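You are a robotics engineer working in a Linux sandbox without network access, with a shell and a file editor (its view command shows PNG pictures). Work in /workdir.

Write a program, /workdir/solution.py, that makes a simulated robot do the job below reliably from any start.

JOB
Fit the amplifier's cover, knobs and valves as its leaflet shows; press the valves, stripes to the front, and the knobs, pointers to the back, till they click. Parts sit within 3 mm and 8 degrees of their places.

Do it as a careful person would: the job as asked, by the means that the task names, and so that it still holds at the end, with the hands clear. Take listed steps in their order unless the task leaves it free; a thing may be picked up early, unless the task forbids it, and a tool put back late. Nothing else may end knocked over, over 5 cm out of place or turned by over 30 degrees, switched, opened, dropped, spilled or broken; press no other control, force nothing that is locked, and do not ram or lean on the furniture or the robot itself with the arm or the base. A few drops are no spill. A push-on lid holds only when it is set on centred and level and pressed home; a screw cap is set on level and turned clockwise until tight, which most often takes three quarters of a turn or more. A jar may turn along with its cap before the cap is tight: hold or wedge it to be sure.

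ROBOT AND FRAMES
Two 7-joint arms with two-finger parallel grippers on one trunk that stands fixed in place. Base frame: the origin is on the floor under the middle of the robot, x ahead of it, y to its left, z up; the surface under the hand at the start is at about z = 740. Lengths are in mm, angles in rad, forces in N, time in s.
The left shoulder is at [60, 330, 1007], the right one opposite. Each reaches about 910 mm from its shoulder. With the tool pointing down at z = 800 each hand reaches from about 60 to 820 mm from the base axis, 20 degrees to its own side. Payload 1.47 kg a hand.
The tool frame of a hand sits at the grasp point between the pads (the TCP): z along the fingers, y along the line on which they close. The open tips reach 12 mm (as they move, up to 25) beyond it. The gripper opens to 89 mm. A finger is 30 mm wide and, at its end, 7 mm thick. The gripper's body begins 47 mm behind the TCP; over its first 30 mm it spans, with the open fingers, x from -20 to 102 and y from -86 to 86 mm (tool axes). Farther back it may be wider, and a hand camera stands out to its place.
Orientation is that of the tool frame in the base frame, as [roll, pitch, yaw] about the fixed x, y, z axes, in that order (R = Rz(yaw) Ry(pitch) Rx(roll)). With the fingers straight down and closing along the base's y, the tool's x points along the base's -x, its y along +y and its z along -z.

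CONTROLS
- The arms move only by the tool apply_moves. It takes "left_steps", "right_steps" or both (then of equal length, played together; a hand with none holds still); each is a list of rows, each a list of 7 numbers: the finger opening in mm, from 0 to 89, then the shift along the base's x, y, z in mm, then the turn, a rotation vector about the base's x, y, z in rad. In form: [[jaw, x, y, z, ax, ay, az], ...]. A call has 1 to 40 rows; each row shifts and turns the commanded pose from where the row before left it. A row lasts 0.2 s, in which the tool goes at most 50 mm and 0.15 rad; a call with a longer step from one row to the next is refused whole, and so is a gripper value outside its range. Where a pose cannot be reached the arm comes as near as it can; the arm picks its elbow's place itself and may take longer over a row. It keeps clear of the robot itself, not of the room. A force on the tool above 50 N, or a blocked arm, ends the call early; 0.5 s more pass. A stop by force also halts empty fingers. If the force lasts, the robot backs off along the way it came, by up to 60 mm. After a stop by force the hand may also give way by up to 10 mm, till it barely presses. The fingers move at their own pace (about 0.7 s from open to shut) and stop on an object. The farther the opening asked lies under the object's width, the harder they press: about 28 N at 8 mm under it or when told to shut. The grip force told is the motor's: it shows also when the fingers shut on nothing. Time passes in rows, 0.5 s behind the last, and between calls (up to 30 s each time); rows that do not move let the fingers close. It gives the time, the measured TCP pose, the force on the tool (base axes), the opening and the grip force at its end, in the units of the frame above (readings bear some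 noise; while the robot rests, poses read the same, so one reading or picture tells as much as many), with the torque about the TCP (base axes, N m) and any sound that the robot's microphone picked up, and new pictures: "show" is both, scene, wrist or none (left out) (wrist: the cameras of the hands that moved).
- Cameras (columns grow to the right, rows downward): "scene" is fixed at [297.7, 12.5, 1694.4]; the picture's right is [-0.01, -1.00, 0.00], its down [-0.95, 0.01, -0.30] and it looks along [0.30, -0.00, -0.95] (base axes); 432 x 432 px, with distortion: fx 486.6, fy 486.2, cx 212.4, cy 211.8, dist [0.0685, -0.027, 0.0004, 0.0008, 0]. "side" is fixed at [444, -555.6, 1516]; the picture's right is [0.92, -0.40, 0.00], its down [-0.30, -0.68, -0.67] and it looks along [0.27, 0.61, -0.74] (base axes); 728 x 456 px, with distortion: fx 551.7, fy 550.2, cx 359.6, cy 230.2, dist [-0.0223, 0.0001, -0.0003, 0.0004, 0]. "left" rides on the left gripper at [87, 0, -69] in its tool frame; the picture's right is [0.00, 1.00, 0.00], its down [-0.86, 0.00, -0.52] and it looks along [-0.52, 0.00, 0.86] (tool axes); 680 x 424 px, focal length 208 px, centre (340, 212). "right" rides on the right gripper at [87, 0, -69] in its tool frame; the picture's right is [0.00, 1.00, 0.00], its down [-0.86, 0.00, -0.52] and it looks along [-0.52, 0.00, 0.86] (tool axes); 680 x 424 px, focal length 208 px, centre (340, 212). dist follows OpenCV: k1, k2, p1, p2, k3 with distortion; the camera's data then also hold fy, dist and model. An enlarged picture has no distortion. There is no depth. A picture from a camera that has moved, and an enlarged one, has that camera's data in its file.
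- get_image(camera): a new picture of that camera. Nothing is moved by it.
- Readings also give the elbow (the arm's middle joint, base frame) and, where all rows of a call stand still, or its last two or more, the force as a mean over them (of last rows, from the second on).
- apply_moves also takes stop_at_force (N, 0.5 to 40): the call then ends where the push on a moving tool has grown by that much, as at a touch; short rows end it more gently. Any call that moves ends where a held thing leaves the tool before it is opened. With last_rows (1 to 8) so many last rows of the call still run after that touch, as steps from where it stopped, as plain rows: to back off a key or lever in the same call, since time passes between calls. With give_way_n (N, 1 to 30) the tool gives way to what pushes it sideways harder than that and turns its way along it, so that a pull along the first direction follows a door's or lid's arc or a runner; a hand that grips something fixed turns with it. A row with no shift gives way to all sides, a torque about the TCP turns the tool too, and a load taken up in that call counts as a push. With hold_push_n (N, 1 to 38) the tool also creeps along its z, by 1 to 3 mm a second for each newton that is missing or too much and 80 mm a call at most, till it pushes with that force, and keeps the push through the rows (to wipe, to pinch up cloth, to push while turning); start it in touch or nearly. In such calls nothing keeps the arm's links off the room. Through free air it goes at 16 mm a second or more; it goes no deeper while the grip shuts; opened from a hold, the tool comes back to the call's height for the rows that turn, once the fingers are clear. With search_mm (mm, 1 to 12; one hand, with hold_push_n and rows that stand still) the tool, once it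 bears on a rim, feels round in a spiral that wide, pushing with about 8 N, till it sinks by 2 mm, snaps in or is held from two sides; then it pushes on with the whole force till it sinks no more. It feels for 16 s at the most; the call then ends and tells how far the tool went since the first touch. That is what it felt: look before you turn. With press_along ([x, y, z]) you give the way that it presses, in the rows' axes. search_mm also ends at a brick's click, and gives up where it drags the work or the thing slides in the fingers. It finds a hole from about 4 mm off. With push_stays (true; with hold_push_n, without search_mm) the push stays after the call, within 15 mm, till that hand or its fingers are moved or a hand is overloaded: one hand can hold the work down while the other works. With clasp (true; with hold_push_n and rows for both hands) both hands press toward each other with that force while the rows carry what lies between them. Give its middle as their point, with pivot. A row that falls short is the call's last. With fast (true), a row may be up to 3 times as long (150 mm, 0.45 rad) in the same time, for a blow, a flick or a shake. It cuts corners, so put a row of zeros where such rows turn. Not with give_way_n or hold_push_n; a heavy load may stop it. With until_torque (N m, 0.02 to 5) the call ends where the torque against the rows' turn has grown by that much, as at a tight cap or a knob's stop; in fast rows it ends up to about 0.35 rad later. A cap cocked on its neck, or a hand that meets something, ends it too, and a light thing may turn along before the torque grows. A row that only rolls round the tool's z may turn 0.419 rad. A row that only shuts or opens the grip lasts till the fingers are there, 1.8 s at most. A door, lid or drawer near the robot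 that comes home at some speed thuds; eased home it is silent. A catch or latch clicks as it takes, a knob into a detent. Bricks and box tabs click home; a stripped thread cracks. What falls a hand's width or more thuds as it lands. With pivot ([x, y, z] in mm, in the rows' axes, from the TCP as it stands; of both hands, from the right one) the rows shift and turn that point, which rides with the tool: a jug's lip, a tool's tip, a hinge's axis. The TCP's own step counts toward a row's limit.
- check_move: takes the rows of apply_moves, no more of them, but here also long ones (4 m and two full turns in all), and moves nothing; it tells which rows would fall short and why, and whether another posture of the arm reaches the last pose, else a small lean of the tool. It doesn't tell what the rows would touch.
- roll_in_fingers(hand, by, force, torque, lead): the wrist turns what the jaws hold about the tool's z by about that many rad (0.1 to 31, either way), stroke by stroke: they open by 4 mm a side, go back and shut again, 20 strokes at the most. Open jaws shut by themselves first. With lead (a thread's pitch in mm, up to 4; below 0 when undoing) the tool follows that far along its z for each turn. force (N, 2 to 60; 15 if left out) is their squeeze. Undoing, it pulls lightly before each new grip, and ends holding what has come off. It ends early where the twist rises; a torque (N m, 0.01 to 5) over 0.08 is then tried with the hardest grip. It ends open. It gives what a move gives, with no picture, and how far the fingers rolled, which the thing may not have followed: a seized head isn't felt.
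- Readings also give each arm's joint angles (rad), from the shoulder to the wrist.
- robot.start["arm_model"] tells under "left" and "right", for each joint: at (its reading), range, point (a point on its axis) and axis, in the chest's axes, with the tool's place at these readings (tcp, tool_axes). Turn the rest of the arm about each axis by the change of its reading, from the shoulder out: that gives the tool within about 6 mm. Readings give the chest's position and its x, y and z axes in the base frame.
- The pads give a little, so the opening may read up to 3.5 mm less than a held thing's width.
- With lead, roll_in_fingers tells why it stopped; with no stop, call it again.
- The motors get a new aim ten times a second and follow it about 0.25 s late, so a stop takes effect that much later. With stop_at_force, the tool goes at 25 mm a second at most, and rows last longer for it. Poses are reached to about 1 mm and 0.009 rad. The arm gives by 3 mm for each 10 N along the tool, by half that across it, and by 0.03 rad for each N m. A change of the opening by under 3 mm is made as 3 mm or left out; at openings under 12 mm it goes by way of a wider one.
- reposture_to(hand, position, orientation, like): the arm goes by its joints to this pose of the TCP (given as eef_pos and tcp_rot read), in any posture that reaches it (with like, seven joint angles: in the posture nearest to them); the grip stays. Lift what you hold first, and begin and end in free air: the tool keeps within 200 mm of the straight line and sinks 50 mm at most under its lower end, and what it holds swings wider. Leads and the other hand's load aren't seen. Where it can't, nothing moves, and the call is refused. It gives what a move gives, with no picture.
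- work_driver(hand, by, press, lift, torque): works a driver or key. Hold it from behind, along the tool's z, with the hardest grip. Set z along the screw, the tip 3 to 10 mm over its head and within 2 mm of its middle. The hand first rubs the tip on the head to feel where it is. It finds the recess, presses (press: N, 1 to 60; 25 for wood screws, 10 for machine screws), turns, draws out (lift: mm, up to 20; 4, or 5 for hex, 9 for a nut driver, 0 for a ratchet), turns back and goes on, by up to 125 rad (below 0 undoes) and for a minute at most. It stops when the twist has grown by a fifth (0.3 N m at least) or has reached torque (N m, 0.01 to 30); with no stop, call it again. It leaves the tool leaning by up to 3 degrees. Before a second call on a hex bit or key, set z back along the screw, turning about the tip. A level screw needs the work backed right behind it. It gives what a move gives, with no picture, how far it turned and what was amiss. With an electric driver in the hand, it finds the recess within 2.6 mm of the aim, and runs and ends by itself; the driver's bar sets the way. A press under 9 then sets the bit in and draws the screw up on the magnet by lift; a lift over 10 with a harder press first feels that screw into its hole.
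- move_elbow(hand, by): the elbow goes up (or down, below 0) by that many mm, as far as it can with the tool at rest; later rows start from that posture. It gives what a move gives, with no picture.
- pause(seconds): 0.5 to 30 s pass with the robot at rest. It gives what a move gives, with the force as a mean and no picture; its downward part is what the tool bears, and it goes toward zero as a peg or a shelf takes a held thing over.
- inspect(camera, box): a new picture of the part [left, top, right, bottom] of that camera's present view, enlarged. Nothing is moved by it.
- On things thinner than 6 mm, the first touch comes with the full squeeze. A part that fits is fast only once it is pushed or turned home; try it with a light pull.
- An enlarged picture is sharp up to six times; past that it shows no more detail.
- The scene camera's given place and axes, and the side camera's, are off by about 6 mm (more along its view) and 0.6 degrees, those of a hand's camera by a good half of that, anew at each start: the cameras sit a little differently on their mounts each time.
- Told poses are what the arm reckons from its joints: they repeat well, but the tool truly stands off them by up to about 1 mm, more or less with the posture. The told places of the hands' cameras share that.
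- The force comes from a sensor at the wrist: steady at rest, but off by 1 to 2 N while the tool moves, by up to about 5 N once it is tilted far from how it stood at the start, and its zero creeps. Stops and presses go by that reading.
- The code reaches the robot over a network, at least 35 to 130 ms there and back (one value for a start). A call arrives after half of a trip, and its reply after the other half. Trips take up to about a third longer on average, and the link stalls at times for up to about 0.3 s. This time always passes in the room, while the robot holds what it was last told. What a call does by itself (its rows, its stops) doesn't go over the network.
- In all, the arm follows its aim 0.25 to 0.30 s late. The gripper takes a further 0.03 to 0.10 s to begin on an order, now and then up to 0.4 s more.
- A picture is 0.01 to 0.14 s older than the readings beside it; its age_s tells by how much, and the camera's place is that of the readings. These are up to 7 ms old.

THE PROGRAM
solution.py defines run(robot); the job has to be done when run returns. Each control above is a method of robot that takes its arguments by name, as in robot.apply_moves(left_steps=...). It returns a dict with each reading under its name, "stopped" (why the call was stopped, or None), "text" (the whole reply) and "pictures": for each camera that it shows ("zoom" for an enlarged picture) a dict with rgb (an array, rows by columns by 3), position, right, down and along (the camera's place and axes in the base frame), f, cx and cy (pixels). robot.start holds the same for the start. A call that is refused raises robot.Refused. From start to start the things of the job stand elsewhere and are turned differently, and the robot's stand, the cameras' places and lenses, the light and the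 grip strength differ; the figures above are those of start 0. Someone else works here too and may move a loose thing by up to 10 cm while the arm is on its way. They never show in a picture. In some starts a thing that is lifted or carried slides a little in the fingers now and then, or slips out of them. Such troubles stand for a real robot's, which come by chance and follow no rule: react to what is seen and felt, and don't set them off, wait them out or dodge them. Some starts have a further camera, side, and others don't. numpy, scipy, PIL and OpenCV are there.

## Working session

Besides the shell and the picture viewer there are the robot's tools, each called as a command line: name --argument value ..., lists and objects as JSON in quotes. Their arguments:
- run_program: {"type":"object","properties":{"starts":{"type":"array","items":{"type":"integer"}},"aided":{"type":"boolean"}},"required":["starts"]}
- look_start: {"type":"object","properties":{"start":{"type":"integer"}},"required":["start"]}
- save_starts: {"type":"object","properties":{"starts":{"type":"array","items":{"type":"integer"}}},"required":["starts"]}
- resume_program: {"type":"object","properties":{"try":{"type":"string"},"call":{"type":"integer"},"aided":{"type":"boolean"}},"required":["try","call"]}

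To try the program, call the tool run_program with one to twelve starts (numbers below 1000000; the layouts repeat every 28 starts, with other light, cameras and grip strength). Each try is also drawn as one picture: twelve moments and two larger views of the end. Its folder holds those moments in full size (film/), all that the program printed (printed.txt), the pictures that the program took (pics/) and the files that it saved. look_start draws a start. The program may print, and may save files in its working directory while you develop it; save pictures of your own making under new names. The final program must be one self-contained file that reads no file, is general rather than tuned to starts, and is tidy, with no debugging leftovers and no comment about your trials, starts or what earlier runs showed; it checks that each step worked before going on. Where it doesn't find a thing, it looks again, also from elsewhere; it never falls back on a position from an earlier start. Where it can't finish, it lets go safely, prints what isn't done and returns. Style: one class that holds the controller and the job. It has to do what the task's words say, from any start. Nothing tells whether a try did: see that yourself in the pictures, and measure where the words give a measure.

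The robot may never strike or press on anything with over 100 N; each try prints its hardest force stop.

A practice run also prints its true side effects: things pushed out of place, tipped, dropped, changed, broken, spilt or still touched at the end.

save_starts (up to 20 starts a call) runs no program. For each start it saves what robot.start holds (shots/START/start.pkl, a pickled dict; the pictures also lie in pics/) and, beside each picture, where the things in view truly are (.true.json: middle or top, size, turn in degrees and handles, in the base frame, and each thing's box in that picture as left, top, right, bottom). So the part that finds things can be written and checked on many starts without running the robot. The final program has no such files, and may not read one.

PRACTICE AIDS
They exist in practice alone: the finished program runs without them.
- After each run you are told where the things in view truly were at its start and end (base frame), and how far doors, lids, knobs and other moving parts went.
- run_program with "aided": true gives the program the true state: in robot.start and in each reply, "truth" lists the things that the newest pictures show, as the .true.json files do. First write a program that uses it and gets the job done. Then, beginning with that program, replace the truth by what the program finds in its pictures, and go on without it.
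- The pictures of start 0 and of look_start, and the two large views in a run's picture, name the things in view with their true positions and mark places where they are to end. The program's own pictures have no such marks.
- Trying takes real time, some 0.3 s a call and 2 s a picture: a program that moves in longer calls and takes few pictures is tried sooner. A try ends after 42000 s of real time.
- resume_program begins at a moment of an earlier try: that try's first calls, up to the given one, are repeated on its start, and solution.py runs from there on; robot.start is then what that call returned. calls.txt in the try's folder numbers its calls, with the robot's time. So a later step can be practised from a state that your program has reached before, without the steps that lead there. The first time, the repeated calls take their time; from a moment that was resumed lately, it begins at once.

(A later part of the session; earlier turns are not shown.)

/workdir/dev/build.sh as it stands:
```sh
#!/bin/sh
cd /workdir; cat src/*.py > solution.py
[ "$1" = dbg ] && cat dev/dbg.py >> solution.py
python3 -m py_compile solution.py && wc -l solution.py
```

View /workdir/runs/035_start148/film.png

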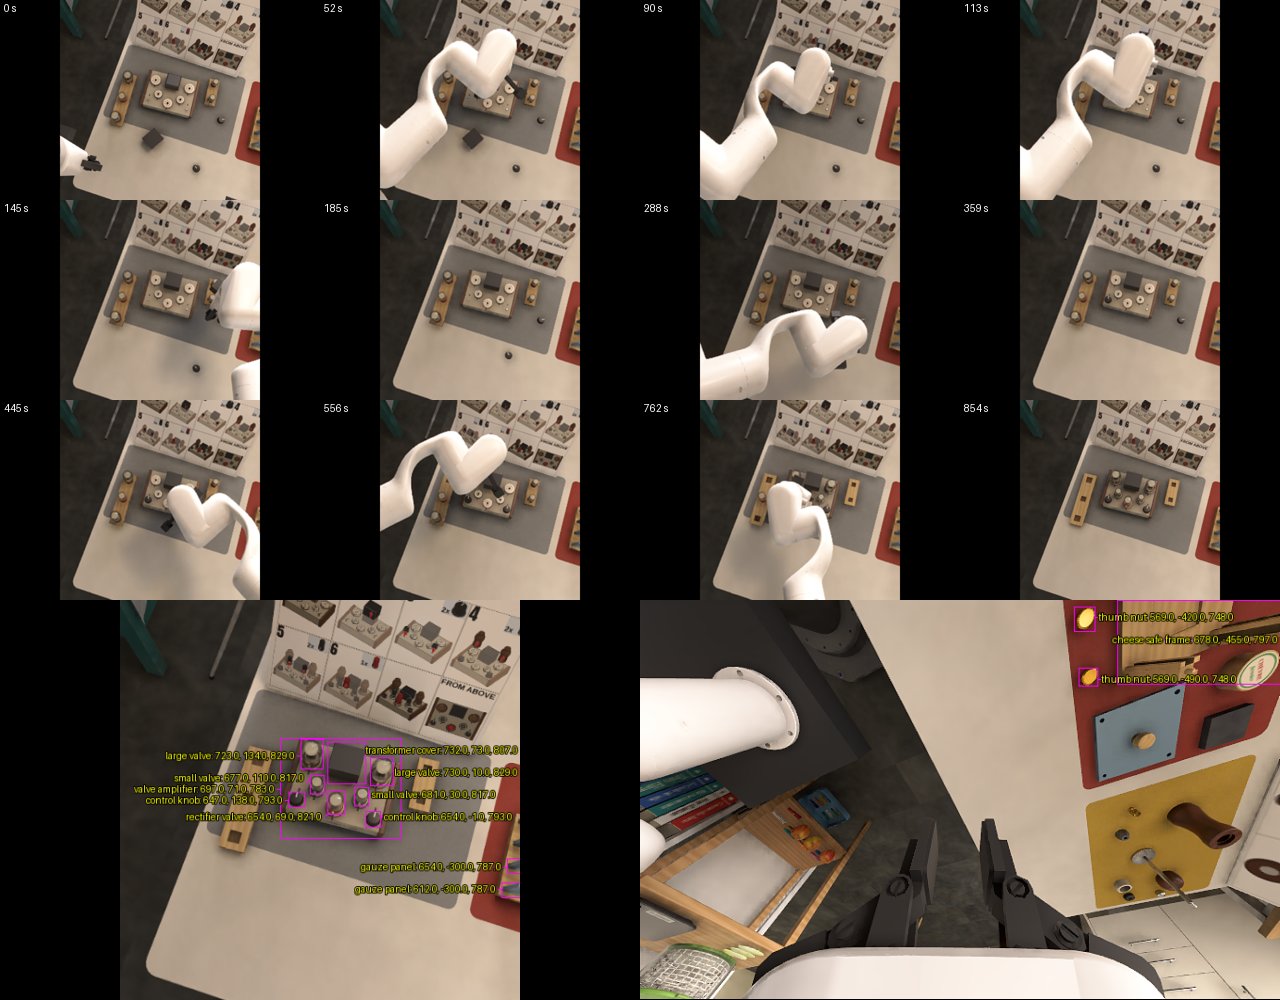

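```bash
cd /workdir && cat > dev/ends.py <<'E'
# stdin lines: start: amp x y yaw | cover | L | L | R | S | S | K | K   (heights are read off directly)
import sys,numpy as np
S=[[(0,36)],*[[(-62,30),(62,30)]]*2,[(0,-42)],*[[(-40,-18),(40,-18)]]*2,*[[(-70,-46),(70,-46)]]*2]
for l in sys.stdin:
    n,r=l.split(':'); A,*P=[np.array(x.split(),float) for x in r.split('|')]
    c,s=np.cos(np.radians(A[2])),np.sin(np.radians(A[2])); d=[];y=[];used=set()
    for i,(p,seats) in enumerate(zip(P,S)):
        q=np.array([[c,s],[-s,c]])@(p-A)[:2]; b=min(seats,key=lambda t:np.hypot(*(q-t))); used.add(b); d.append(np.hypot(*(q-b)))
        m=180 if i==0 else 360; y.append(abs((p[2]-A[2]+m/2)%m-m/2))
    print(n,'seats',len(used),'worst %.1f mm %.0f deg'%(max(d),max(y)))
E
python3 dev/ends.py <<'E'
140: 527 3 -144|549 -26 36|495 -58 -144|595 15 -144|502 36 -143|549 41 -144|484 -6 -145|444 -1 -144|557 81 -144
141: 594 -90 144|573 -119 143|526 -77 143|626 -151 143|618 -56 145|636 -99 143|572 -52 143|677 -94 144|565 -11 143
142: 521 52 -89|557 52 -89|552 -10 -89|549 114 -89|479 51 -88|504 11 -90|502 91 -88|473 120 -90|476 -19 -89
143: 686 49 -6|690 85 174|751 73 -4|628 85 -4|683 7 -5|645 35 -5|725 28 -6|752 -4 -6|612 10 -6
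144: 633 -1 -106|668 -12 74|679 50 -106|645 -69 -106|593 10 -106|605 -35 -106|627 42 -105|570 -56 -105|608 79 -106
145: 503 93 179|503 56 -1|441 64 179|564 62 -180|504 135 -179|463 111 179|543 110 -180|574 138 179|434 140 179
146: 443 -49 -28|460 -18 151|403 7 -28|512 -52 -26|423 -86 -28|399 -46 -29|470 -84 -29|483 -123 -28|360 -57 -28
147: 502 -15 -157|517 -47 -157|457 -66 -156|571 -18 -158|486 24 -157|532 17 -157|459 -14 -158|420 1 -157|549 55 -157
148: 697 71 -87|732 73 93|723 134 -87|730 10 -85|654 69 -89|677 110 -87|681 30 -88|654 -1 -87|647 138 -87
149: 690 -86 -92|726 -87 88|722 -25 -93|717 -149 -93|648 -84 -93|670 -125 -92|674 -45 -91|641 -154 -93|647 -14 -92
150: 600 52 24|586 85 -156|645 104 23|531 55 24|617 14 24|570 19 23|644 52 23|554 -18 23|683 38 23
151: 459 156 51|431 178 -129|474 223 51|396 127 51|491 130 52|498 176 52|447 114 52|450 73 51|538 182 51
E
for d in runs/035_*; do echo -n "$d snaps $(grep -c snap $d/calls.txt); "; done; echo; sed -n '100,103p' runs/035_start148/calls.txt | cut -c1-200; grep -h -i "stopped\|left the" runs/035_*/calls.txt | cut -c1-160 | head -20
```

```text
140 seats 8 worst 1.0 mm 1 deg
141 seats 8 worst 0.9 mm 1 deg
142 seats 8 worst 1.4 mm 1 deg
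143 seats 8 worst 1.5 mm 2 deg
144 seats 8 worst 1.1 mm 1 deg
145 seats 8 worst 1.2 mm 2 deg
146 seats 8 worst 0.8 mm 2 deg
147 seats 8 worst 1.5 mm 1 deg
148 seats 8 worst 1.1 mm 2 deg
149 seats 8 worst 0.8 mm 1 deg
150 seats 8 worst 0.9 mm 1 deg
151 seats 8 worst 1.0 mm 1 deg
runs/035_start140 snaps 0; runs/035_start141 snaps 0; runs/035_start142 snaps 0; runs/035_start143 snaps 0; runs/035_start144 snaps 0; runs/035_start145 snaps 0; runs/035_start146 snaps 0; runs/035_start147 snaps 0; runs/035_start148 snaps 0; runs/035_start149 snaps 0; runs/035_start150 snaps 0; runs/035_start151 snaps 0; 
100 186.8 s apply_moves
101 186.9 s inspect
102 187.1 s inspect
103 187.2 s inspect
```

```bash
cd /workdir && python3 - <<'E'
import glob
fs=sorted(glob.glob('src/*.py'))
for i,p in enumerate(fs):
    s=open(p).read().strip('\n')+'\n'
    open(p,'w').write(('\n' if i else '')+s)
E
dev/build.sh; diff solution.py dev/solution_035.py
```

```text
1581 solution.py
664a665
> 
954a956
> 
```

run_program --starts '[152,153,154,155,156,157,158,159,160,161,162,163]'

```text
start 152: the program ran to its end; ended at 866 s after 419 calls; force stops 0; side effects: none; picture: runs/036_start152/film.png
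truly, at the start (base frame, mm): valve amplifier middle [691.0, 296.0, 783.0], turned 70.0 degrees; transformer cover middle [480.0, 107.0, 763.0], turned -81.0 degrees; large valve middle [626.0, 466.0, 790.0], turned -45.0 degrees; large valve middle [476.0, 452.0, 790.0], turned -140.0 degrees; rectifier valve middle [551.0, 459.0, 782.0], turned -115.0 degrees; small valve middle [537.0, 212.0, 777.0], turned -44.0 degrees; small valve middle [478.0, 216.0, 777.0], turned -129.0 degrees; control knob middle [697.0, 52.0, 749.0], turned -121.0 degrees; control knob middle [649.0, 137.0, 749.0], turned -60.0 degrees; gauze panel middle [562.0, -50.0, 787.0], turned -90.0 degrees; gauze panel middle [604.0, -50.0, 787.0], turned -90.0 degrees; short valve holder middle [507.0, 214.0, 748.0], turned -94.0 degrees; gauze panel middle [646.0, -50.0, 787.0], turned -90.0 degrees; thumb nut middle [519.0, -170.0, 748.0], turned -90.0 degrees; panel holder middle [625.0, -50.0, 748.0], turned -90.0 degrees; long valve holder middle [551.0, 459.0, 748.0], turned -85.0 degrees
truly, at the end (base frame, mm): valve amplifier middle [691.0, 296.0, 783.0], turned 70.0 degrees; transformer cover middle [657.0, 309.0, 807.0], turned -110.0 degrees; large valve middle [626.0, 466.0, 790.0], turned -45.0 degrees; large valve middle [476.0, 452.0, 790.0], turned -140.0 degrees; rectifier valve middle [551.0, 459.0, 782.0], turned -115.0 degrees; small valve middle [537.0, 212.0, 777.0], turned -44.0 degrees; small valve middle [478.0, 216.0, 777.0], turned -129.0 degrees; control knob middle [778.0, -4.0, 749.0], turned -126.0 degrees; control knob middle [758.0, 346.0, 793.0], turned 70.0 degrees; long valve holder middle [551.0, 459.0, 748.0], turned -85.0 degrees; thumb nut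 middle [519.0, -240.0, 748.0], turned -90.0 degrees; short valve holder middle [507.0, 214.0, 748.0], turned -94.0 degrees
Interrupted: a knob isn't where it was seen.
Interrupted: no knob is to be found.
Interrupted: a knob isn't where it was seen.
Interrupted: no knob is to be found.
Interrupted: no knob is to be found.
Interrupted: no knob is to be found.
Interrupted: no knob is to be found.
Interrupted: no knob is to be found.
Not done: a knob isn't fitted; a large valve isn't fitted; a large valve isn't fitted; a small valve isn't fitted; a small valve isn't fitted; a rectifier valve isn't fitted.

start 153: the program ran to its end; ended at 667 s after 466 calls; force stops 0; side effects: none; picture: runs/036_start153/film.png
truly, at the start (base frame, mm): valve amplifier middle [650.0, 15.0, 783.0], turned -96.0 degrees; transformer cover middle [462.0, -178.0, 763.0], turned 45.0 degrees; large valve middle [681.0, 201.0, 790.0], turned -44.0 degrees; large valve middle [531.0, 186.0, 790.0], turned -139.0 degrees; rectifier valve middle [606.0, 194.0, 782.0], turned -114.0 degrees; small valve middle [501.0, -87.0, 777.0], turned -76.0 degrees; small valve middle [452.0, -52.0, 777.0], turned -161.0 degrees; control knob middle [550.0, -150.0, 749.0], turned -146.0 degrees; control knob middle [661.0, -242.0, 749.0], turned -5.0 degrees; short valve holder middle [477.0, -70.0, 748.0], turned -126.0 degrees; long valve holder middle [606.0, 194.0, 748.0], turned -84.0 degrees; gauze panel middle [562.0, -350.0, 787.0], turned -90.0 degrees; gauze panel middle [604.0, -350.0, 787.0], turned -90.0 degrees; gauze panel middle [646.0, -350.0, 787.0], turned -90.0 degrees; panel holder middle [625.0, -350.0, 748.0], turned -90.0 degrees; gauze panel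 middle [688.0, -350.0, 787.0], turned -90.0 degrees
truly, at the end (base frame, mm): valve amplifier middle [650.0, 15.0, 783.0], turned -96.0 degrees; transformer cover middle [686.0, 12.0, 807.0], turned 84.0 degrees; large valve middle [686.0, 73.0, 829.0], turned -95.0 degrees; large valve middle [673.0, -50.0, 829.0], turned -95.0 degrees; rectifier valve middle [608.0, 19.0, 821.0], turned -97.0 degrees; small valve middle [628.0, -23.0, 817.0], turned -96.0 degrees; small valve middle [636.0, 56.0, 817.0], turned -95.0 degrees; control knob middle [611.0, 89.0, 793.0], turned -96.0 degrees; control knob middle [596.0, -50.0, 793.0], turned -97.0 degrees; thumb nut middle [519.0, -470.0, 748.0], turned -90.0 degrees; thumb nut middle [519.0, -540.0, 748.0], turned -90.0 degrees; gauze panel middle [562.0, -350.0, 787.0], turned -90.0 degrees; gauze panel middle [604.0, -350.0, 787.0], turned -90.0 degrees; cheese safe frame middle [628.0, -505.0, 797.0], turned -90.0 degrees; gauze panel middle [646.0, -350.0, 787.0], turned -90.0 degrees; panel holder middle [625.0, -350.0, 748.0], turned -90.0 degrees
The amplifier is complete.

start 154: the program ran to its end; ended at 698 s after 451 calls; force stops 0; side effects: none; picture: runs/036_start154/film.png
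truly, at the start (base frame, mm): valve amplifier middle [525.0, 54.0, 783.0], turned -37.0 degrees; transformer cover middle [698.0, 101.0, 763.0], turned -87.0 degrees; large valve middle [684.0, 212.0, 790.0], turned -53.0 degrees; large valve middle [534.0, 221.0, 790.0], turned -148.0 degrees; rectifier valve middle [609.0, 217.0, 782.0], turned -123.0 degrees; small valve middle [620.0, -101.0, 777.0], turned -34.0 degrees; small valve middle [561.0, -107.0, 777.0], turned -119.0 degrees; control knob middle [474.0, -107.0, 749.0], turned -129.0 degrees; control knob middle [527.0, -184.0, 749.0], turned -49.0 degrees; gauze panel middle [512.0, -300.0, 787.0], turned -90.0 degrees; gauze panel middle [554.0, -300.0, 787.0], turned -90.0 degrees; gauze panel middle [596.0, -300.0, 787.0], turned -90.0 degrees; short valve holder middle [590.0, -104.0, 748.0], turned -84.0 degrees; panel holder middle [575.0, -300.0, 748.0], turned -90.0 degrees; gauze panel middle [638.0, -300.0, 787.0], turned -90.0 degrees; thumb nut middle [469.0, -420.0, 748.0], turned -90.0 degrees
truly, at the end (base frame, mm): valve amplifier middle [525.0, 54.0, 783.0], turned -37.0 degrees; transformer cover middle [548.0, 82.0, 807.0], turned -37.0 degrees; large valve middle [494.0, 116.0, 829.0], turned -40.0 degrees; large valve middle [593.0, 40.0, 829.0], turned -37.0 degrees; rectifier valve middle [500.0, 21.0, 821.0], turned -37.0 degrees; small valve middle [482.0, 64.0, 817.0], turned -38.0 degrees; small valve middle [546.0, 16.0, 817.0], turned -38.0 degrees; control knob middle [553.0, -25.0, 793.0], turned -37.0 degrees; control knob middle [442.0, 60.0, 793.0], turned -37.0 degrees; thumb nut middle [469.0, -490.0, 748.0], turned -90.0 degrees; thumb nut middle [469.0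, -420.0, 748.0], turned -90.0 degrees; cheese safe frame middle [578.0, -455.0, 797.0], turned -90.0 degrees; gauze panel middle [512.0, -300.0, 787.0], turned -90.0 degrees; gauze panel middle [554.0, -300.0, 787.0], turned -90.0 degrees; gauze panel middle [596.0, -300.0, 787.0], turned -90.0 degrees; panel holder middle [575.0, -300.0, 748.0], turned -90.0 degrees
The amplifier is complete.

start 155: the program ran to its end; ended at 796 s after 523 calls; force stops 0; side effects: none; picture: runs/036_start155/film.png
truly, at the start (base frame, mm): valve amplifier middle [685.0, -68.0, 783.0], turned -85.0 degrees; transformer cover middle [322.0, -127.0, 763.0], turned -169.0 degrees; large valve middle [615.0, 209.0, 790.0], turned -60.0 degrees; large valve middle [467.0, 235.0, 790.0], turned -155.0 degrees; rectifier valve middle [541.0, 222.0, 782.0], turned -130.0 degrees; small valve middle [562.0, -88.0, 777.0], turned -46.0 degrees; small valve middle [503.0, -82.0, 777.0], turned -131.0 degrees; control knob middle [447.0, -46.0, 749.0], turned -144.0 degrees; control knob middle [439.0, -172.0, 749.0], turned -5.0 degrees; long valve holder middle [541.0, 222.0, 748.0], turned -100.0 degrees; gauze panel middle [512.0, -300.0, 787.0], turned -90.0 degrees; short valve holder middle [533.0, -85.0, 748.0], turned -96.0 degrees; gauze panel middle [554.0, -300.0, 787.0], turned -90.0 degrees; gauze panel middle [596.0, -300.0, 787.0], turned -90.0 degrees; gauze panel middle [638.0, -300.0, 787.0], turned -90.0 degrees; panel holder middle [575.0, -300.0, 748.0], turned -90.0 degrees
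truly, at the end (base frame, mm): valve amplifier middle [685.0, -68.0, 783.0], turned -85.0 degrees; transformer cover middle [721.0, -64.0, 807.0], turned 95.0 degrees; large valve middle [709.0, -3.0, 829.0], turned -88.0 degrees; large valve middle [720.0, -127.0, 829.0], turned -85.0 degrees; rectifier valve middle [643.0, -71.0, 821.0], turned -85.0 degrees; small valve middle [663.0, -30.0, 817.0], turned -85.0 degrees; small valve middle [670.0, -109.0, 817.0], turned -85.0 degrees; control knob middle [633.0, -2.0, 793.0], turned -87.0 degrees; control knob middle [645.0, -142.0, 793.0], turned -83.0 degrees; thumb nut middle [469.0, -490.0, 748.0], turned -90.0 degrees; thumb nut middle [469.0, -420.0, 748.0], turned -90.0 degrees; cheese safe frame middle [578.0, -455.0, 797.0], turned -90.0 degrees; gauze panel middle [512.0, -300.0, 787.0], turned -90.0 degrees; gauze panel middle [554.0, -300.0, 787.0], turned -90.0 degrees; gauze panel middle [596.0, -300.0, 787.0], turned -90.0 degrees; panel holder middle [575.0, -300.0, 748.0], turned -90.0 degrees
Interrupted: a cover isn't where it was seen.
The amplifier is complete.

start 156: the program ran to its end; ended at 691 s after 448 calls; force stops 0; side effects: none; picture: runs/036_start156/film.png
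truly, at the start (base frame, mm): valve amplifier middle [513.0, 3.0, 783.0], turned -172.0 degrees; transformer cover middle [738.0, 8.0, 763.0], turned -71.0 degrees; large valve middle [701.0, 163.0, 790.0], turned -63.0 degrees; large valve middle [555.0, 196.0, 790.0], turned -158.0 degrees; rectifier valve middle [628.0, 180.0, 782.0], turned -133.0 degrees; small valve middle [656.0, -142.0, 777.0], turned -36.0 degrees; small valve middle [596.0, -146.0, 777.0], turned -121.0 degrees; control knob middle [737.0, -102.0, 749.0], turned -45.0 degrees; control knob middle [487.0, -155.0, 749.0], turned -50.0 degrees; gauze panel middle [562.0, -350.0, 787.0], turned -90.0 degrees; gauze panel middle [604.0, -350.0, 787.0], turned -90.0 degrees; long valve holder middle [628.0, 180.0, 748.0], turned -103.0 degrees; short valve holder middle [626.0, -144.0, 748.0], turned -86.0 degrees; gauze panel middle [646.0, -350.0, 787.0], turned -90.0 degrees; panel holder middle [625.0, -350.0, 748.0], turned -90.0 degrees; gauze panel middle [688.0, -350.0, 787.0], turned -90.0 degrees
truly, at the end (base frame, mm): valve amplifier middle [513.0, 3.0, 783.0], turned -172.0 degrees; transformer cover middle [518.0, -32.0, 807.0], turned 8.0 degrees; large valve middle [578.0, -19.0, 829.0], turned -172.0 degrees; large valve middle [455.0, -35.0, 829.0], turned -173.0 degrees; rectifier valve middle [507.0, 44.0, 821.0], turned -171.0 degrees; small valve middle [550.0, 26.0, 817.0], turned -173.0 degrees; small valve middle [471.0, 15.0, 817.0], turned -173.0 degrees; control knob middle [576.0, 58.0, 793.0], turned -172.0 degrees; control knob middle [437.0, 39.0, 793.0], turned -173.0 degrees; thumb nut middle [519.0, -470.0, 748.0], turned -90.0 degrees; thumb nut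 middle [519.0, -540.0, 748.0], turned -90.0 degrees; gauze panel middle [562.0, -350.0, 787.0], turned -90.0 degrees; gauze panel middle [604.0, -350.0, 787.0], turned -90.0 degrees; cheese safe frame middle [628.0, -505.0, 797.0], turned -90.0 degrees; gauze panel middle [646.0, -350.0, 787.0], turned -90.0 degrees; panel holder middle [625.0, -350.0, 748.0], turned -90.0 degrees
The amplifier is complete.

start 157: the program ran to its end; ended at 985 s after 597 calls; force stops 0; side effects: none; picture: runs/036_start157/film.png
truly, at the start (base frame, mm): valve amplifier middle [578.0, -85.0, 783.0], turned -78.0 degrees; transformer cover middle [726.0, -258.0, 763.0], turned 125.0 degrees; large valve middle [659.0, 102.0, 790.0], turned -39.0 degrees; large valve middle [511.0, 73.0, 790.0], turned -134.0 degrees; rectifier valve middle [585.0, 87.0, 782.0], turned -109.0 degrees; small valve middle [533.0, -233.0, 777.0], turned -41.0 degrees; small valve middle [473.0, -232.0, 777.0], turned -126.0 degrees; control knob middle [631.0, -234.0, 749.0], turned -105.0 degrees; control knob middle [474.0, -304.0, 749.0], turned 1.0 degrees; long valve holder middle [585.0, 87.0, 748.0], turned -79.0 degrees; short valve holder middle [503.0, -232.0, 748.0], turned -91.0 degrees; gauze panel middle [562.0, -450.0, 787.0], turned -90.0 degrees; gauze panel middle [604.0, -450.0, 787.0], turned -90.0 degrees; gauze panel middle [646.0, -450.0, 787.0], turned -90.0 degrees; panel holder middle [625.0, -450.0, 748.0], turned -90.0 degrees
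truly, at the end (base frame, mm): valve amplifier middle [578.0, -85.0, 783.0], turned -78.0 degrees; transformer cover middle [614.0, -78.0, 807.0], turned 102.0 degrees; large valve middle [595.0, -18.0, 829.0], turned -79.0 degrees; large valve middle [620.0, -140.0, 829.0], turned -78.0 degrees; rectifier valve middle [537.0, -94.0, 821.0], turned -78.0 degrees; small valve middle [552.0, -50.0, 817.0], turned -78.0 degrees; small valve middle [569.0, -128.0, 817.0], turned -78.0 degrees; control knob middle [519.0, -26.0, 793.0], turned -79.0 degrees; control knob middle [547.0, -163.0, 793.0], turned -78.0 degrees; gauze panel middle [562.0, -450.0, 787.0], turned -90.0 degrees; thumb nut middle [519.0, -570.0, 748.0], turned -90.0 degrees; gauze panel middle [604.0, -450.0, 787.0], turned -90.0 degrees; thumb nut middle [519.0, -640.0, 748.0], turned -90.0 degrees; gauze panel middle [646.0, -450.0, 787.0], turned -90.0 degrees; panel holder middle [625.0, -450.0, 748.0], turned -90.0 degrees; cheese safe frame middle [628.0, -605.0, 797.0], turned -90.0 degrees
Interrupted: the right hand was stopped on its way: stopped in row 8 (right hand): the held thing left the tool; the commanded pose is now the measured one.
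The amplifier is complete.

start 158: the program ran to its end; ended at 735 s after 453 calls; force stops 0; side effects: none; picture: runs/036_start158/film.png
truly, at the start (base frame, mm): valve amplifier middle [583.0, 2.0, 783.0], turned 6.0 degrees; transformer cover middle [748.0, -87.0, 763.0], turned -159.0 degrees; large valve middle [651.0, 151.0, 790.0], turned -63.0 degrees; large valve middle [504.0, 184.0, 790.0], turned -158.0 degrees; rectifier valve middle [577.0, 167.0, 782.0], turned -133.0 degrees; small valve middle [655.0, -119.0, 777.0], turned -39.0 degrees; small valve middle [595.0, -121.0, 777.0], turned -124.0 degrees; control knob middle [732.0, -176.0, 749.0], turned -95.0 degrees; control knob middle [584.0, -246.0, 749.0], turned -26.0 degrees; gauze panel middle [562.0, -350.0, 787.0], turned -90.0 degrees; gauze panel middle [604.0, -350.0, 787.0], turned -90.0 degrees; short valve holder middle [625.0, -120.0, 748.0], turned -89.0 degrees; gauze panel middle [646.0, -350.0, 787.0], turned -90.0 degrees; panel holder middle [625.0, -350.0, 748.0], turned -90.0 degrees; gauze panel middle [688.0, -350.0, 787.0], turned -90.0 degrees; long valve holder middle [577.0, 167.0, 748.0], turned -103.0 degrees
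truly, at the end (base frame, mm): valve amplifier middle [583.0, 2.0, 783.0], turned 6.0 degrees; transformer cover middle [580.0, 38.0, 807.0], turned -174.0 degrees; large valve middle [642.0, 38.0, 829.0], turned 6.0 degrees; large valve middle [518.0, 25.0, 829.0], turned 6.0 degrees; rectifier valve middle [587.0, -40.0, 821.0], turned 6.0 degrees; small valve middle [545.0, -20.0, 817.0], turned 5.0 degrees; small valve middle [624.0, -12.0, 817.0], turned 5.0 degrees; control knob middle [518.0, -51.0, 793.0], turned 4.0 degrees; control knob middle [657.0, -37.0, 793.0], turned 4.0 degrees; thumb nut middle [519.0, -470.0, 748.0], turned -90.0 degrees; thumb nut middle [519.0, -540.0, 748.0], turned -90.0 degrees; gauze panel middle [562.0, -350.0, 787.0], turned -90.0 degrees; gauze panel middle [604.0, -350.0, 787.0], turned -90.0 degrees; cheese safe frame middle [628.0, -505.0, 797.0], turned -90.0 degrees; gauze panel middle [646.0, -350.0, 787.0], turned -90.0 degrees; panel holder middle [625.0, -350.0, 748.0], turned -90.0 degrees
The amplifier is complete.

start 159: the program ran to its end; ended at 724 s after 491 calls; force stops 0; side effects: none; picture: runs/036_start159/film.png
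truly, at the start (base frame, mm): valve amplifier middle [552.0, 15.0, 783.0], turned 154.0 degrees; transformer cover middle [750.0, 82.0, 763.0], turned -84.0 degrees; large valve middle [751.0, 178.0, 790.0], turned -59.0 degrees; large valve middle [603.0, 202.0, 790.0], turned -154.0 degrees; rectifier valve middle [677.0, 190.0, 782.0], turned -129.0 degrees; small valve middle [779.0, -44.0, 777.0], turned -10.0 degrees; small valve middle [727.0, -74.0, 777.0], turned -95.0 degrees; control knob middle [672.0, -190.0, 749.0], turned -88.0 degrees; control knob middle [594.0, -249.0, 749.0], turned -31.0 degrees; gauze panel middle [612.0, -350.0, 787.0], turned -90.0 degrees; gauze panel middle [654.0, -350.0, 787.0], turned -90.0 degrees; long valve holder middle [677.0, 190.0, 748.0], turned -99.0 degrees; gauze panel middle [696.0, -350.0, 787.0], turned -90.0 degrees; panel holder middle [675.0, -350.0, 748.0], turned -90.0 degrees; gauze panel middle [738.0, -350.0, 787.0], turned -90.0 degrees; thumb nut middle [569.0, -470.0, 748.0], turned -90.0 degrees
truly, at the end (base frame, mm): valve amplifier middle [552.0, 15.0, 783.0], turned 154.0 degrees; transformer cover middle [537.0, -17.0, 807.0], turned -26.0 degrees; large valve middle [483.0, 15.0, 829.0], turned 154.0 degrees; large valve middle [595.0, -39.0, 829.0], turned 154.0 degrees; rectifier valve middle [570.0, 53.0, 821.0], turned 157.0 degrees; small valve middle [524.0, 49.0, 817.0], turned 154.0 degrees; small valve middle [596.0, 14.0, 817.0], turned 155.0 degrees; control knob middle [509.0, 87.0, 793.0], turned 153.0 degrees; control knob middle [635.0, 26.0, 793.0], turned 154.0 degrees; thumb nut middle [569.0, -470.0, 748.0], turned -90.0 degrees; thumb nut middle [569.0, -540.0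, 748.0], turned -90.0 degrees; gauze panel middle [612.0, -350.0, 787.0], turned -90.0 degrees; gauze panel middle [654.0, -350.0, 787.0], turned -90.0 degrees; cheese safe frame middle [678.0, -505.0, 797.0], turned -90.0 degrees; gauze panel middle [696.0, -350.0, 787.0], turned -90.0 degrees; panel holder middle [675.0, -350.0, 748.0], turned -90.0 degrees
The amplifier is complete.

start 160: the program ran to its end; ended at 651 s after 448 calls; force stops 0; side effects: none; picture: runs/036_start160/film.png
truly, at the start (base frame, mm): valve amplifier middle [524.0, -33.0, 783.0], turned 150.0 degrees; transformer cover middle [783.0, -159.0, 763.0], turned -37.0 degrees; large valve middle [754.0, 153.0, 790.0], turned -41.0 degrees; large valve middle [606.0, 130.0, 790.0], turned -136.0 degrees; rectifier valve middle [680.0, 141.0, 782.0], turned -111.0 degrees; small valve middle [707.0, -204.0, 777.0], turned -47.0 degrees; small valve middle [648.0, -196.0, 777.0], turned -132.0 degrees; control knob middle [641.0, -295.0, 749.0], turned -163.0 degrees; control knob middle [545.0, -225.0, 749.0], turned -39.0 degrees; short valve holder middle [678.0, -200.0, 748.0], turned -97.0 degrees; gauze panel middle [612.0, -400.0, 787.0], turned -90.0 degrees; gauze panel middle [654.0, -400.0, 787.0], turned -90.0 degrees; gauze panel middle [696.0, -400.0, 787.0], turned -90.0 degrees; panel holder middle [675.0, -400.0, 748.0], turned -90.0 degrees; gauze panel middle [738.0, -400.0, 787.0], turned -90.0 degrees; thumb nut middle [569.0, -520.0, 748.0], turned -90.0 degrees
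truly, at the end (base frame, mm): valve amplifier middle [524.0, -33.0, 783.0], turned 150.0 degrees; transformer cover middle [507.0, -64.0, 807.0], turned -30.0 degrees; large valve middle [455.0, -28.0, 829.0], turned 151.0 degrees; large valve middle [563.0, -90.0, 829.0], turned 151.0 degrees; rectifier valve middle [544.0, 3.0, 821.0], turned 152.0 degrees; small valve middle [498.0, 2.0, 817.0], turned 150.0 degrees; small valve middle [568.0, -37.0, 817.0], turned 151.0 degrees; control knob middle [486.0, 42.0, 793.0], turned 151.0 degrees; control knob middle [608.0, -28.0, 793.0], turned 151.0 degrees; thumb nut middle [569.0, -520.0, 748.0], turned -90.0 degrees; thumb nut middle [569.0, -590.0, 748.0], turned -90.0 degrees; gauze panel middle [612.0, -400.0, 787.0], turned -90.0 degrees; gauze panel middle [654.0, -400.0, 787.0], turned -90.0 degrees; cheese safe frame middle [678.0, -555.0, 797.0], turned -90.0 degrees; gauze panel middle [696.0, -400.0, 787.0], turned -90.0 degrees; panel holder middle [675.0, -400.0, 748.0], turned -90.0 degrees
The amplifier is complete.

start 161: the program ran to its end; ended at 820 s after 549 calls; force stops 0; side effects: none; picture: runs/036_start161/film.png
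truly, at the start (base frame, mm): valve amplifier middle [598.0, -14.0, 783.0], turned -169.0 degrees; transformer cover middle [777.0, -6.0, 763.0], turned -6.0 degrees; large valve middle [619.0, 147.0, 790.0], turned -58.0 degrees; large valve middle [470.0, 167.0, 790.0], turned -153.0 degrees; rectifier valve middle [544.0, 157.0, 782.0], turned -128.0 degrees; small valve middle [564.0, -156.0, 777.0], turned -41.0 degrees; small valve middle [504.0, -154.0, 777.0], turned -126.0 degrees; control knob middle [696.0, -188.0, 749.0], turned -135.0 degrees; control knob middle [683.0, -241.0, 749.0], turned -36.0 degrees; long valve holder middle [544.0, 157.0, 748.0], turned -98.0 degrees; short valve holder middle [534.0, -155.0, 748.0], turned -91.0 degrees; gauze panel middle [562.0, -350.0, 787.0], turned -90.0 degrees; gauze panel middle [604.0, -350.0, 787.0], turned -90.0 degrees
truly, at the end (base frame, mm): valve amplifier middle [598.0, -14.0, 783.0], turned -169.0 degrees; transformer cover middle [606.0, -49.0, 807.0], turned 11.0 degrees; large valve middle [543.0, -56.0, 829.0], turned -169.0 degrees; large valve middle [665.0, -31.0, 829.0], turned -169.0 degrees; rectifier valve middle [590.0, 27.0, 821.0], turned -168.0 degrees; small valve middle [555.0, -4.0, 817.0], turned -169.0 degrees; small valve middle [634.0, 11.0, 817.0], turned -168.0 degrees; control knob middle [521.0, 18.0, 793.0], turned -169.0 degrees; control knob middle [658.0, 45.0, 793.0], turned -169.0 degrees; thumb nut middle [519.0, -470.0, 748.0], turned -90.0 degrees; thumb nut middle [519.0, -540.0, 748.0], turned -90.0 degrees; gauze panel middle [562.0, -350.0, 787.0], turned -90.0 degrees; gauze panel middle [604.0, -350.0, 787.0], turned -90.0 degrees; cheese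 safe frame middle [628.0, -505.0, 797.0], turned -90.0 degrees; gauze panel middle [646.0, -350.0, 787.0], turned -90.0 degrees; panel holder middle [625.0, -350.0, 748.0], turned -90.0 degrees
The amplifier is complete.

start 162: the program ran to its end; ended at 933 s after 566 calls; force stops 0; side effects: none; picture: runs/036_start162/film.png
truly, at the start (base frame, mm): valve amplifier middle [619.0, 15.0, 783.0], turned -95.0 degrees; transformer cover middle [704.0, -156.0, 763.0], turned -156.0 degrees; large valve middle [701.0, 178.0, 790.0], turned -60.0 degrees; large valve middle [553.0, 204.0, 790.0], turned -155.0 degrees; rectifier valve middle [627.0, 191.0, 782.0], turned -130.0 degrees; small valve middle [619.0, -148.0, 777.0], turned -38.0 degrees; small valve middle [559.0, -150.0, 777.0], turned -123.0 degrees; control knob middle [673.0, -248.0, 749.0], turned -110.0 degrees; control knob middle [524.0, -243.0, 749.0], turned -67.0 degrees; gauze panel middle [562.0, -350.0, 787.0], turned -90.0 degrees; long valve holder middle [627.0, 191.0, 748.0], turned -100.0 degrees; gauze panel middle [604.0, -350.0, 787.0], turned -90.0 degrees; short valve holder middle [589.0, -149.0, 748.0], turned -88.0 degrees; gauze panel middle [646.0, -350.0, 787.0], turned -90.0 degrees; panel holder middle [625.0, -350.0, 748.0], turned -90.0 degrees; gauze panel middle [688.0, -350.0, 787.0], turned -90.0 degrees
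truly, at the end (base frame, mm): valve amplifier middle [619.0, 15.0, 783.0], turned -95.0 degrees; transformer cover middle [655.0, 11.0, 807.0], turned 85.0 degrees; large valve middle [643.0, -49.0, 829.0], turned -95.0 degrees; large valve middle [655.0, 74.0, 829.0], turned -95.0 degrees; rectifier valve middle [577.0, 19.0, 821.0], turned -93.0 degrees; small valve middle [598.0, -23.0, 817.0], turned -96.0 degrees; small valve middle [605.0, 57.0, 817.0], turned -95.0 degrees; control knob middle [567.0, -50.0, 793.0], turned -95.0 degrees; control knob middle [580.0, 89.0, 793.0], turned -96.0 degrees; thumb nut middle [519.0, -470.0, 748.0], turned -90.0 degrees; thumb nut middle [519.0, -540.0, 748.0], turned -90.0 degrees; gauze panel middle [562.0, -350.0, 787.0], turned -90.0 degrees; gauze panel middle [604.0, -350.0, 787.0], turned -90.0 degrees; cheese safe frame middle [628.0, -505.0, 797.0], turned -90.0 degrees; gauze panel middle [646.0, -350.0, 787.0], turned -90.0 degrees; panel holder middle [625.0, -350.0, 748.0], turned -90.0 degrees
Interrupted: the right hand was stopped on its way: stopped in row 5 (right hand): the held thing left the tool; the commanded pose is now the measured one.
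Interrupted: a knob isn't where it was seen.
The amplifier is complete.

start 163: the program ran to its end; ended at 693 s after 473 calls; force stops 0; side effects: none; picture: runs/036_start163/film.png
truly, at the start (base frame, mm): valve amplifier middle [590.0, -10.0, 783.0], turned 161.0 degrees; transformer cover middle [424.0, 15.0, 763.0], turned -15.0 degrees; large valve middle [621.0, 180.0, 790.0], turned -57.0 degrees; large valve middle [472.0, 199.0, 790.0], turned -152.0 degrees; rectifier valve middle [546.0, 189.0, 782.0], turned -127.0 degrees; small valve middle [647.0, -155.0, 777.0], turned -45.0 degrees; small valve middle [588.0, -149.0, 777.0], turned -130.0 degrees; control knob middle [604.0, -240.0, 749.0], turned -129.0 degrees; control knob middle [412.0, -212.0, 749.0], turned 62.0 degrees; long valve holder middle [546.0, 189.0, 748.0], turned -97.0 degrees; gauze panel middle [512.0, -350.0, 787.0], turned -90.0 degrees; gauze panel middle [554.0, -350.0, 787.0], turned -90.0 degrees; gauze panel middle [596.0, -350.0, 787.0], turned -90.0 degrees; short valve holder middle [618.0, -152.0, 748.0], turned -95.0 degrees; panel holder middle [575.0, -350.0, 748.0], turned -90.0 degrees; gauze panel middle [638.0, -350.0, 787.0], turned -90.0 degrees
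truly, at the end (base frame, mm): valve amplifier middle [590.0, -10.0, 783.0], turned 161.0 degrees; transformer cover middle [578.0, -43.0, 807.0], turned -19.0 degrees; large valve middle [638.0, -59.0, 829.0], turned 161.0 degrees; large valve middle [521.0, -18.0, 829.0], turned 161.0 degrees; rectifier valve middle [603.0, 30.0, 821.0], turned 162.0 degrees; small valve middle [558.0, 20.0, 817.0], turned 160.0 degrees; small valve middle [634.0, -6.0, 817.0], turned 162.0 degrees; control knob middle [539.0, 57.0, 793.0], turned 160.0 degrees; control knob middle [671.0, 10.0, 793.0], turned 160.0 degrees; thumb nut middle [469.0, -470.0, 748.0], turned -90.0 degrees; thumb nut middle [469.0, -540.0, 748.0], turned -90.0 degrees; gauze panel middle [512.0, -350.0, 787.0], turned -90.0 degrees; gauze panel middle [554.0, -350.0, 787.0], turned -90.0 degrees; cheese safe frame middle [578.0, -505.0, 797.0], turned -90.0 degrees; gauze panel middle [596.0, -350.0, 787.0], turned -90.0 degrees; panel holder middle [575.0, -350.0, 748.0], turned -90.0 degrees
The amplifier is complete.
```

```bash
cd /workdir; ls runs/036_start152/pics | wc -l; ls runs/036_start152/pics | sed -n '1,400p' | grep png | tr '\n' ' ' | sed 's/_zoom.png//g' | cut -c1-900
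```

```text
298
000_left.png 000_right.png 000_scene.png 000_side.png 008 009 010 011 012 013 014 015 016 020 025 026 030 037 045 046 048 049 080 081 085 088 094 103 104 106 107 108 130 152 158 164 165 166 167 168 169 170 171 172 176 179 183 189 192 196 202 205 209 214 220 221 222 223 224 225 226 227 228 232 237 238 239 240 241 242 243 244 245 249 252 255 261 266 269 272 278 283 284 285 286 287 288 289 290 291 295 298 301 306 312 315 318 323 329 330 331 332 333 334 335 336 337 341 344 347 352 358 361 364 369 374 375 376 377 378 379 380 381 382 386 389 392 397 402 406 409 414 419 420 421 422 423 424 425 426 427 431 434 437 442 447 450 454 459 
```

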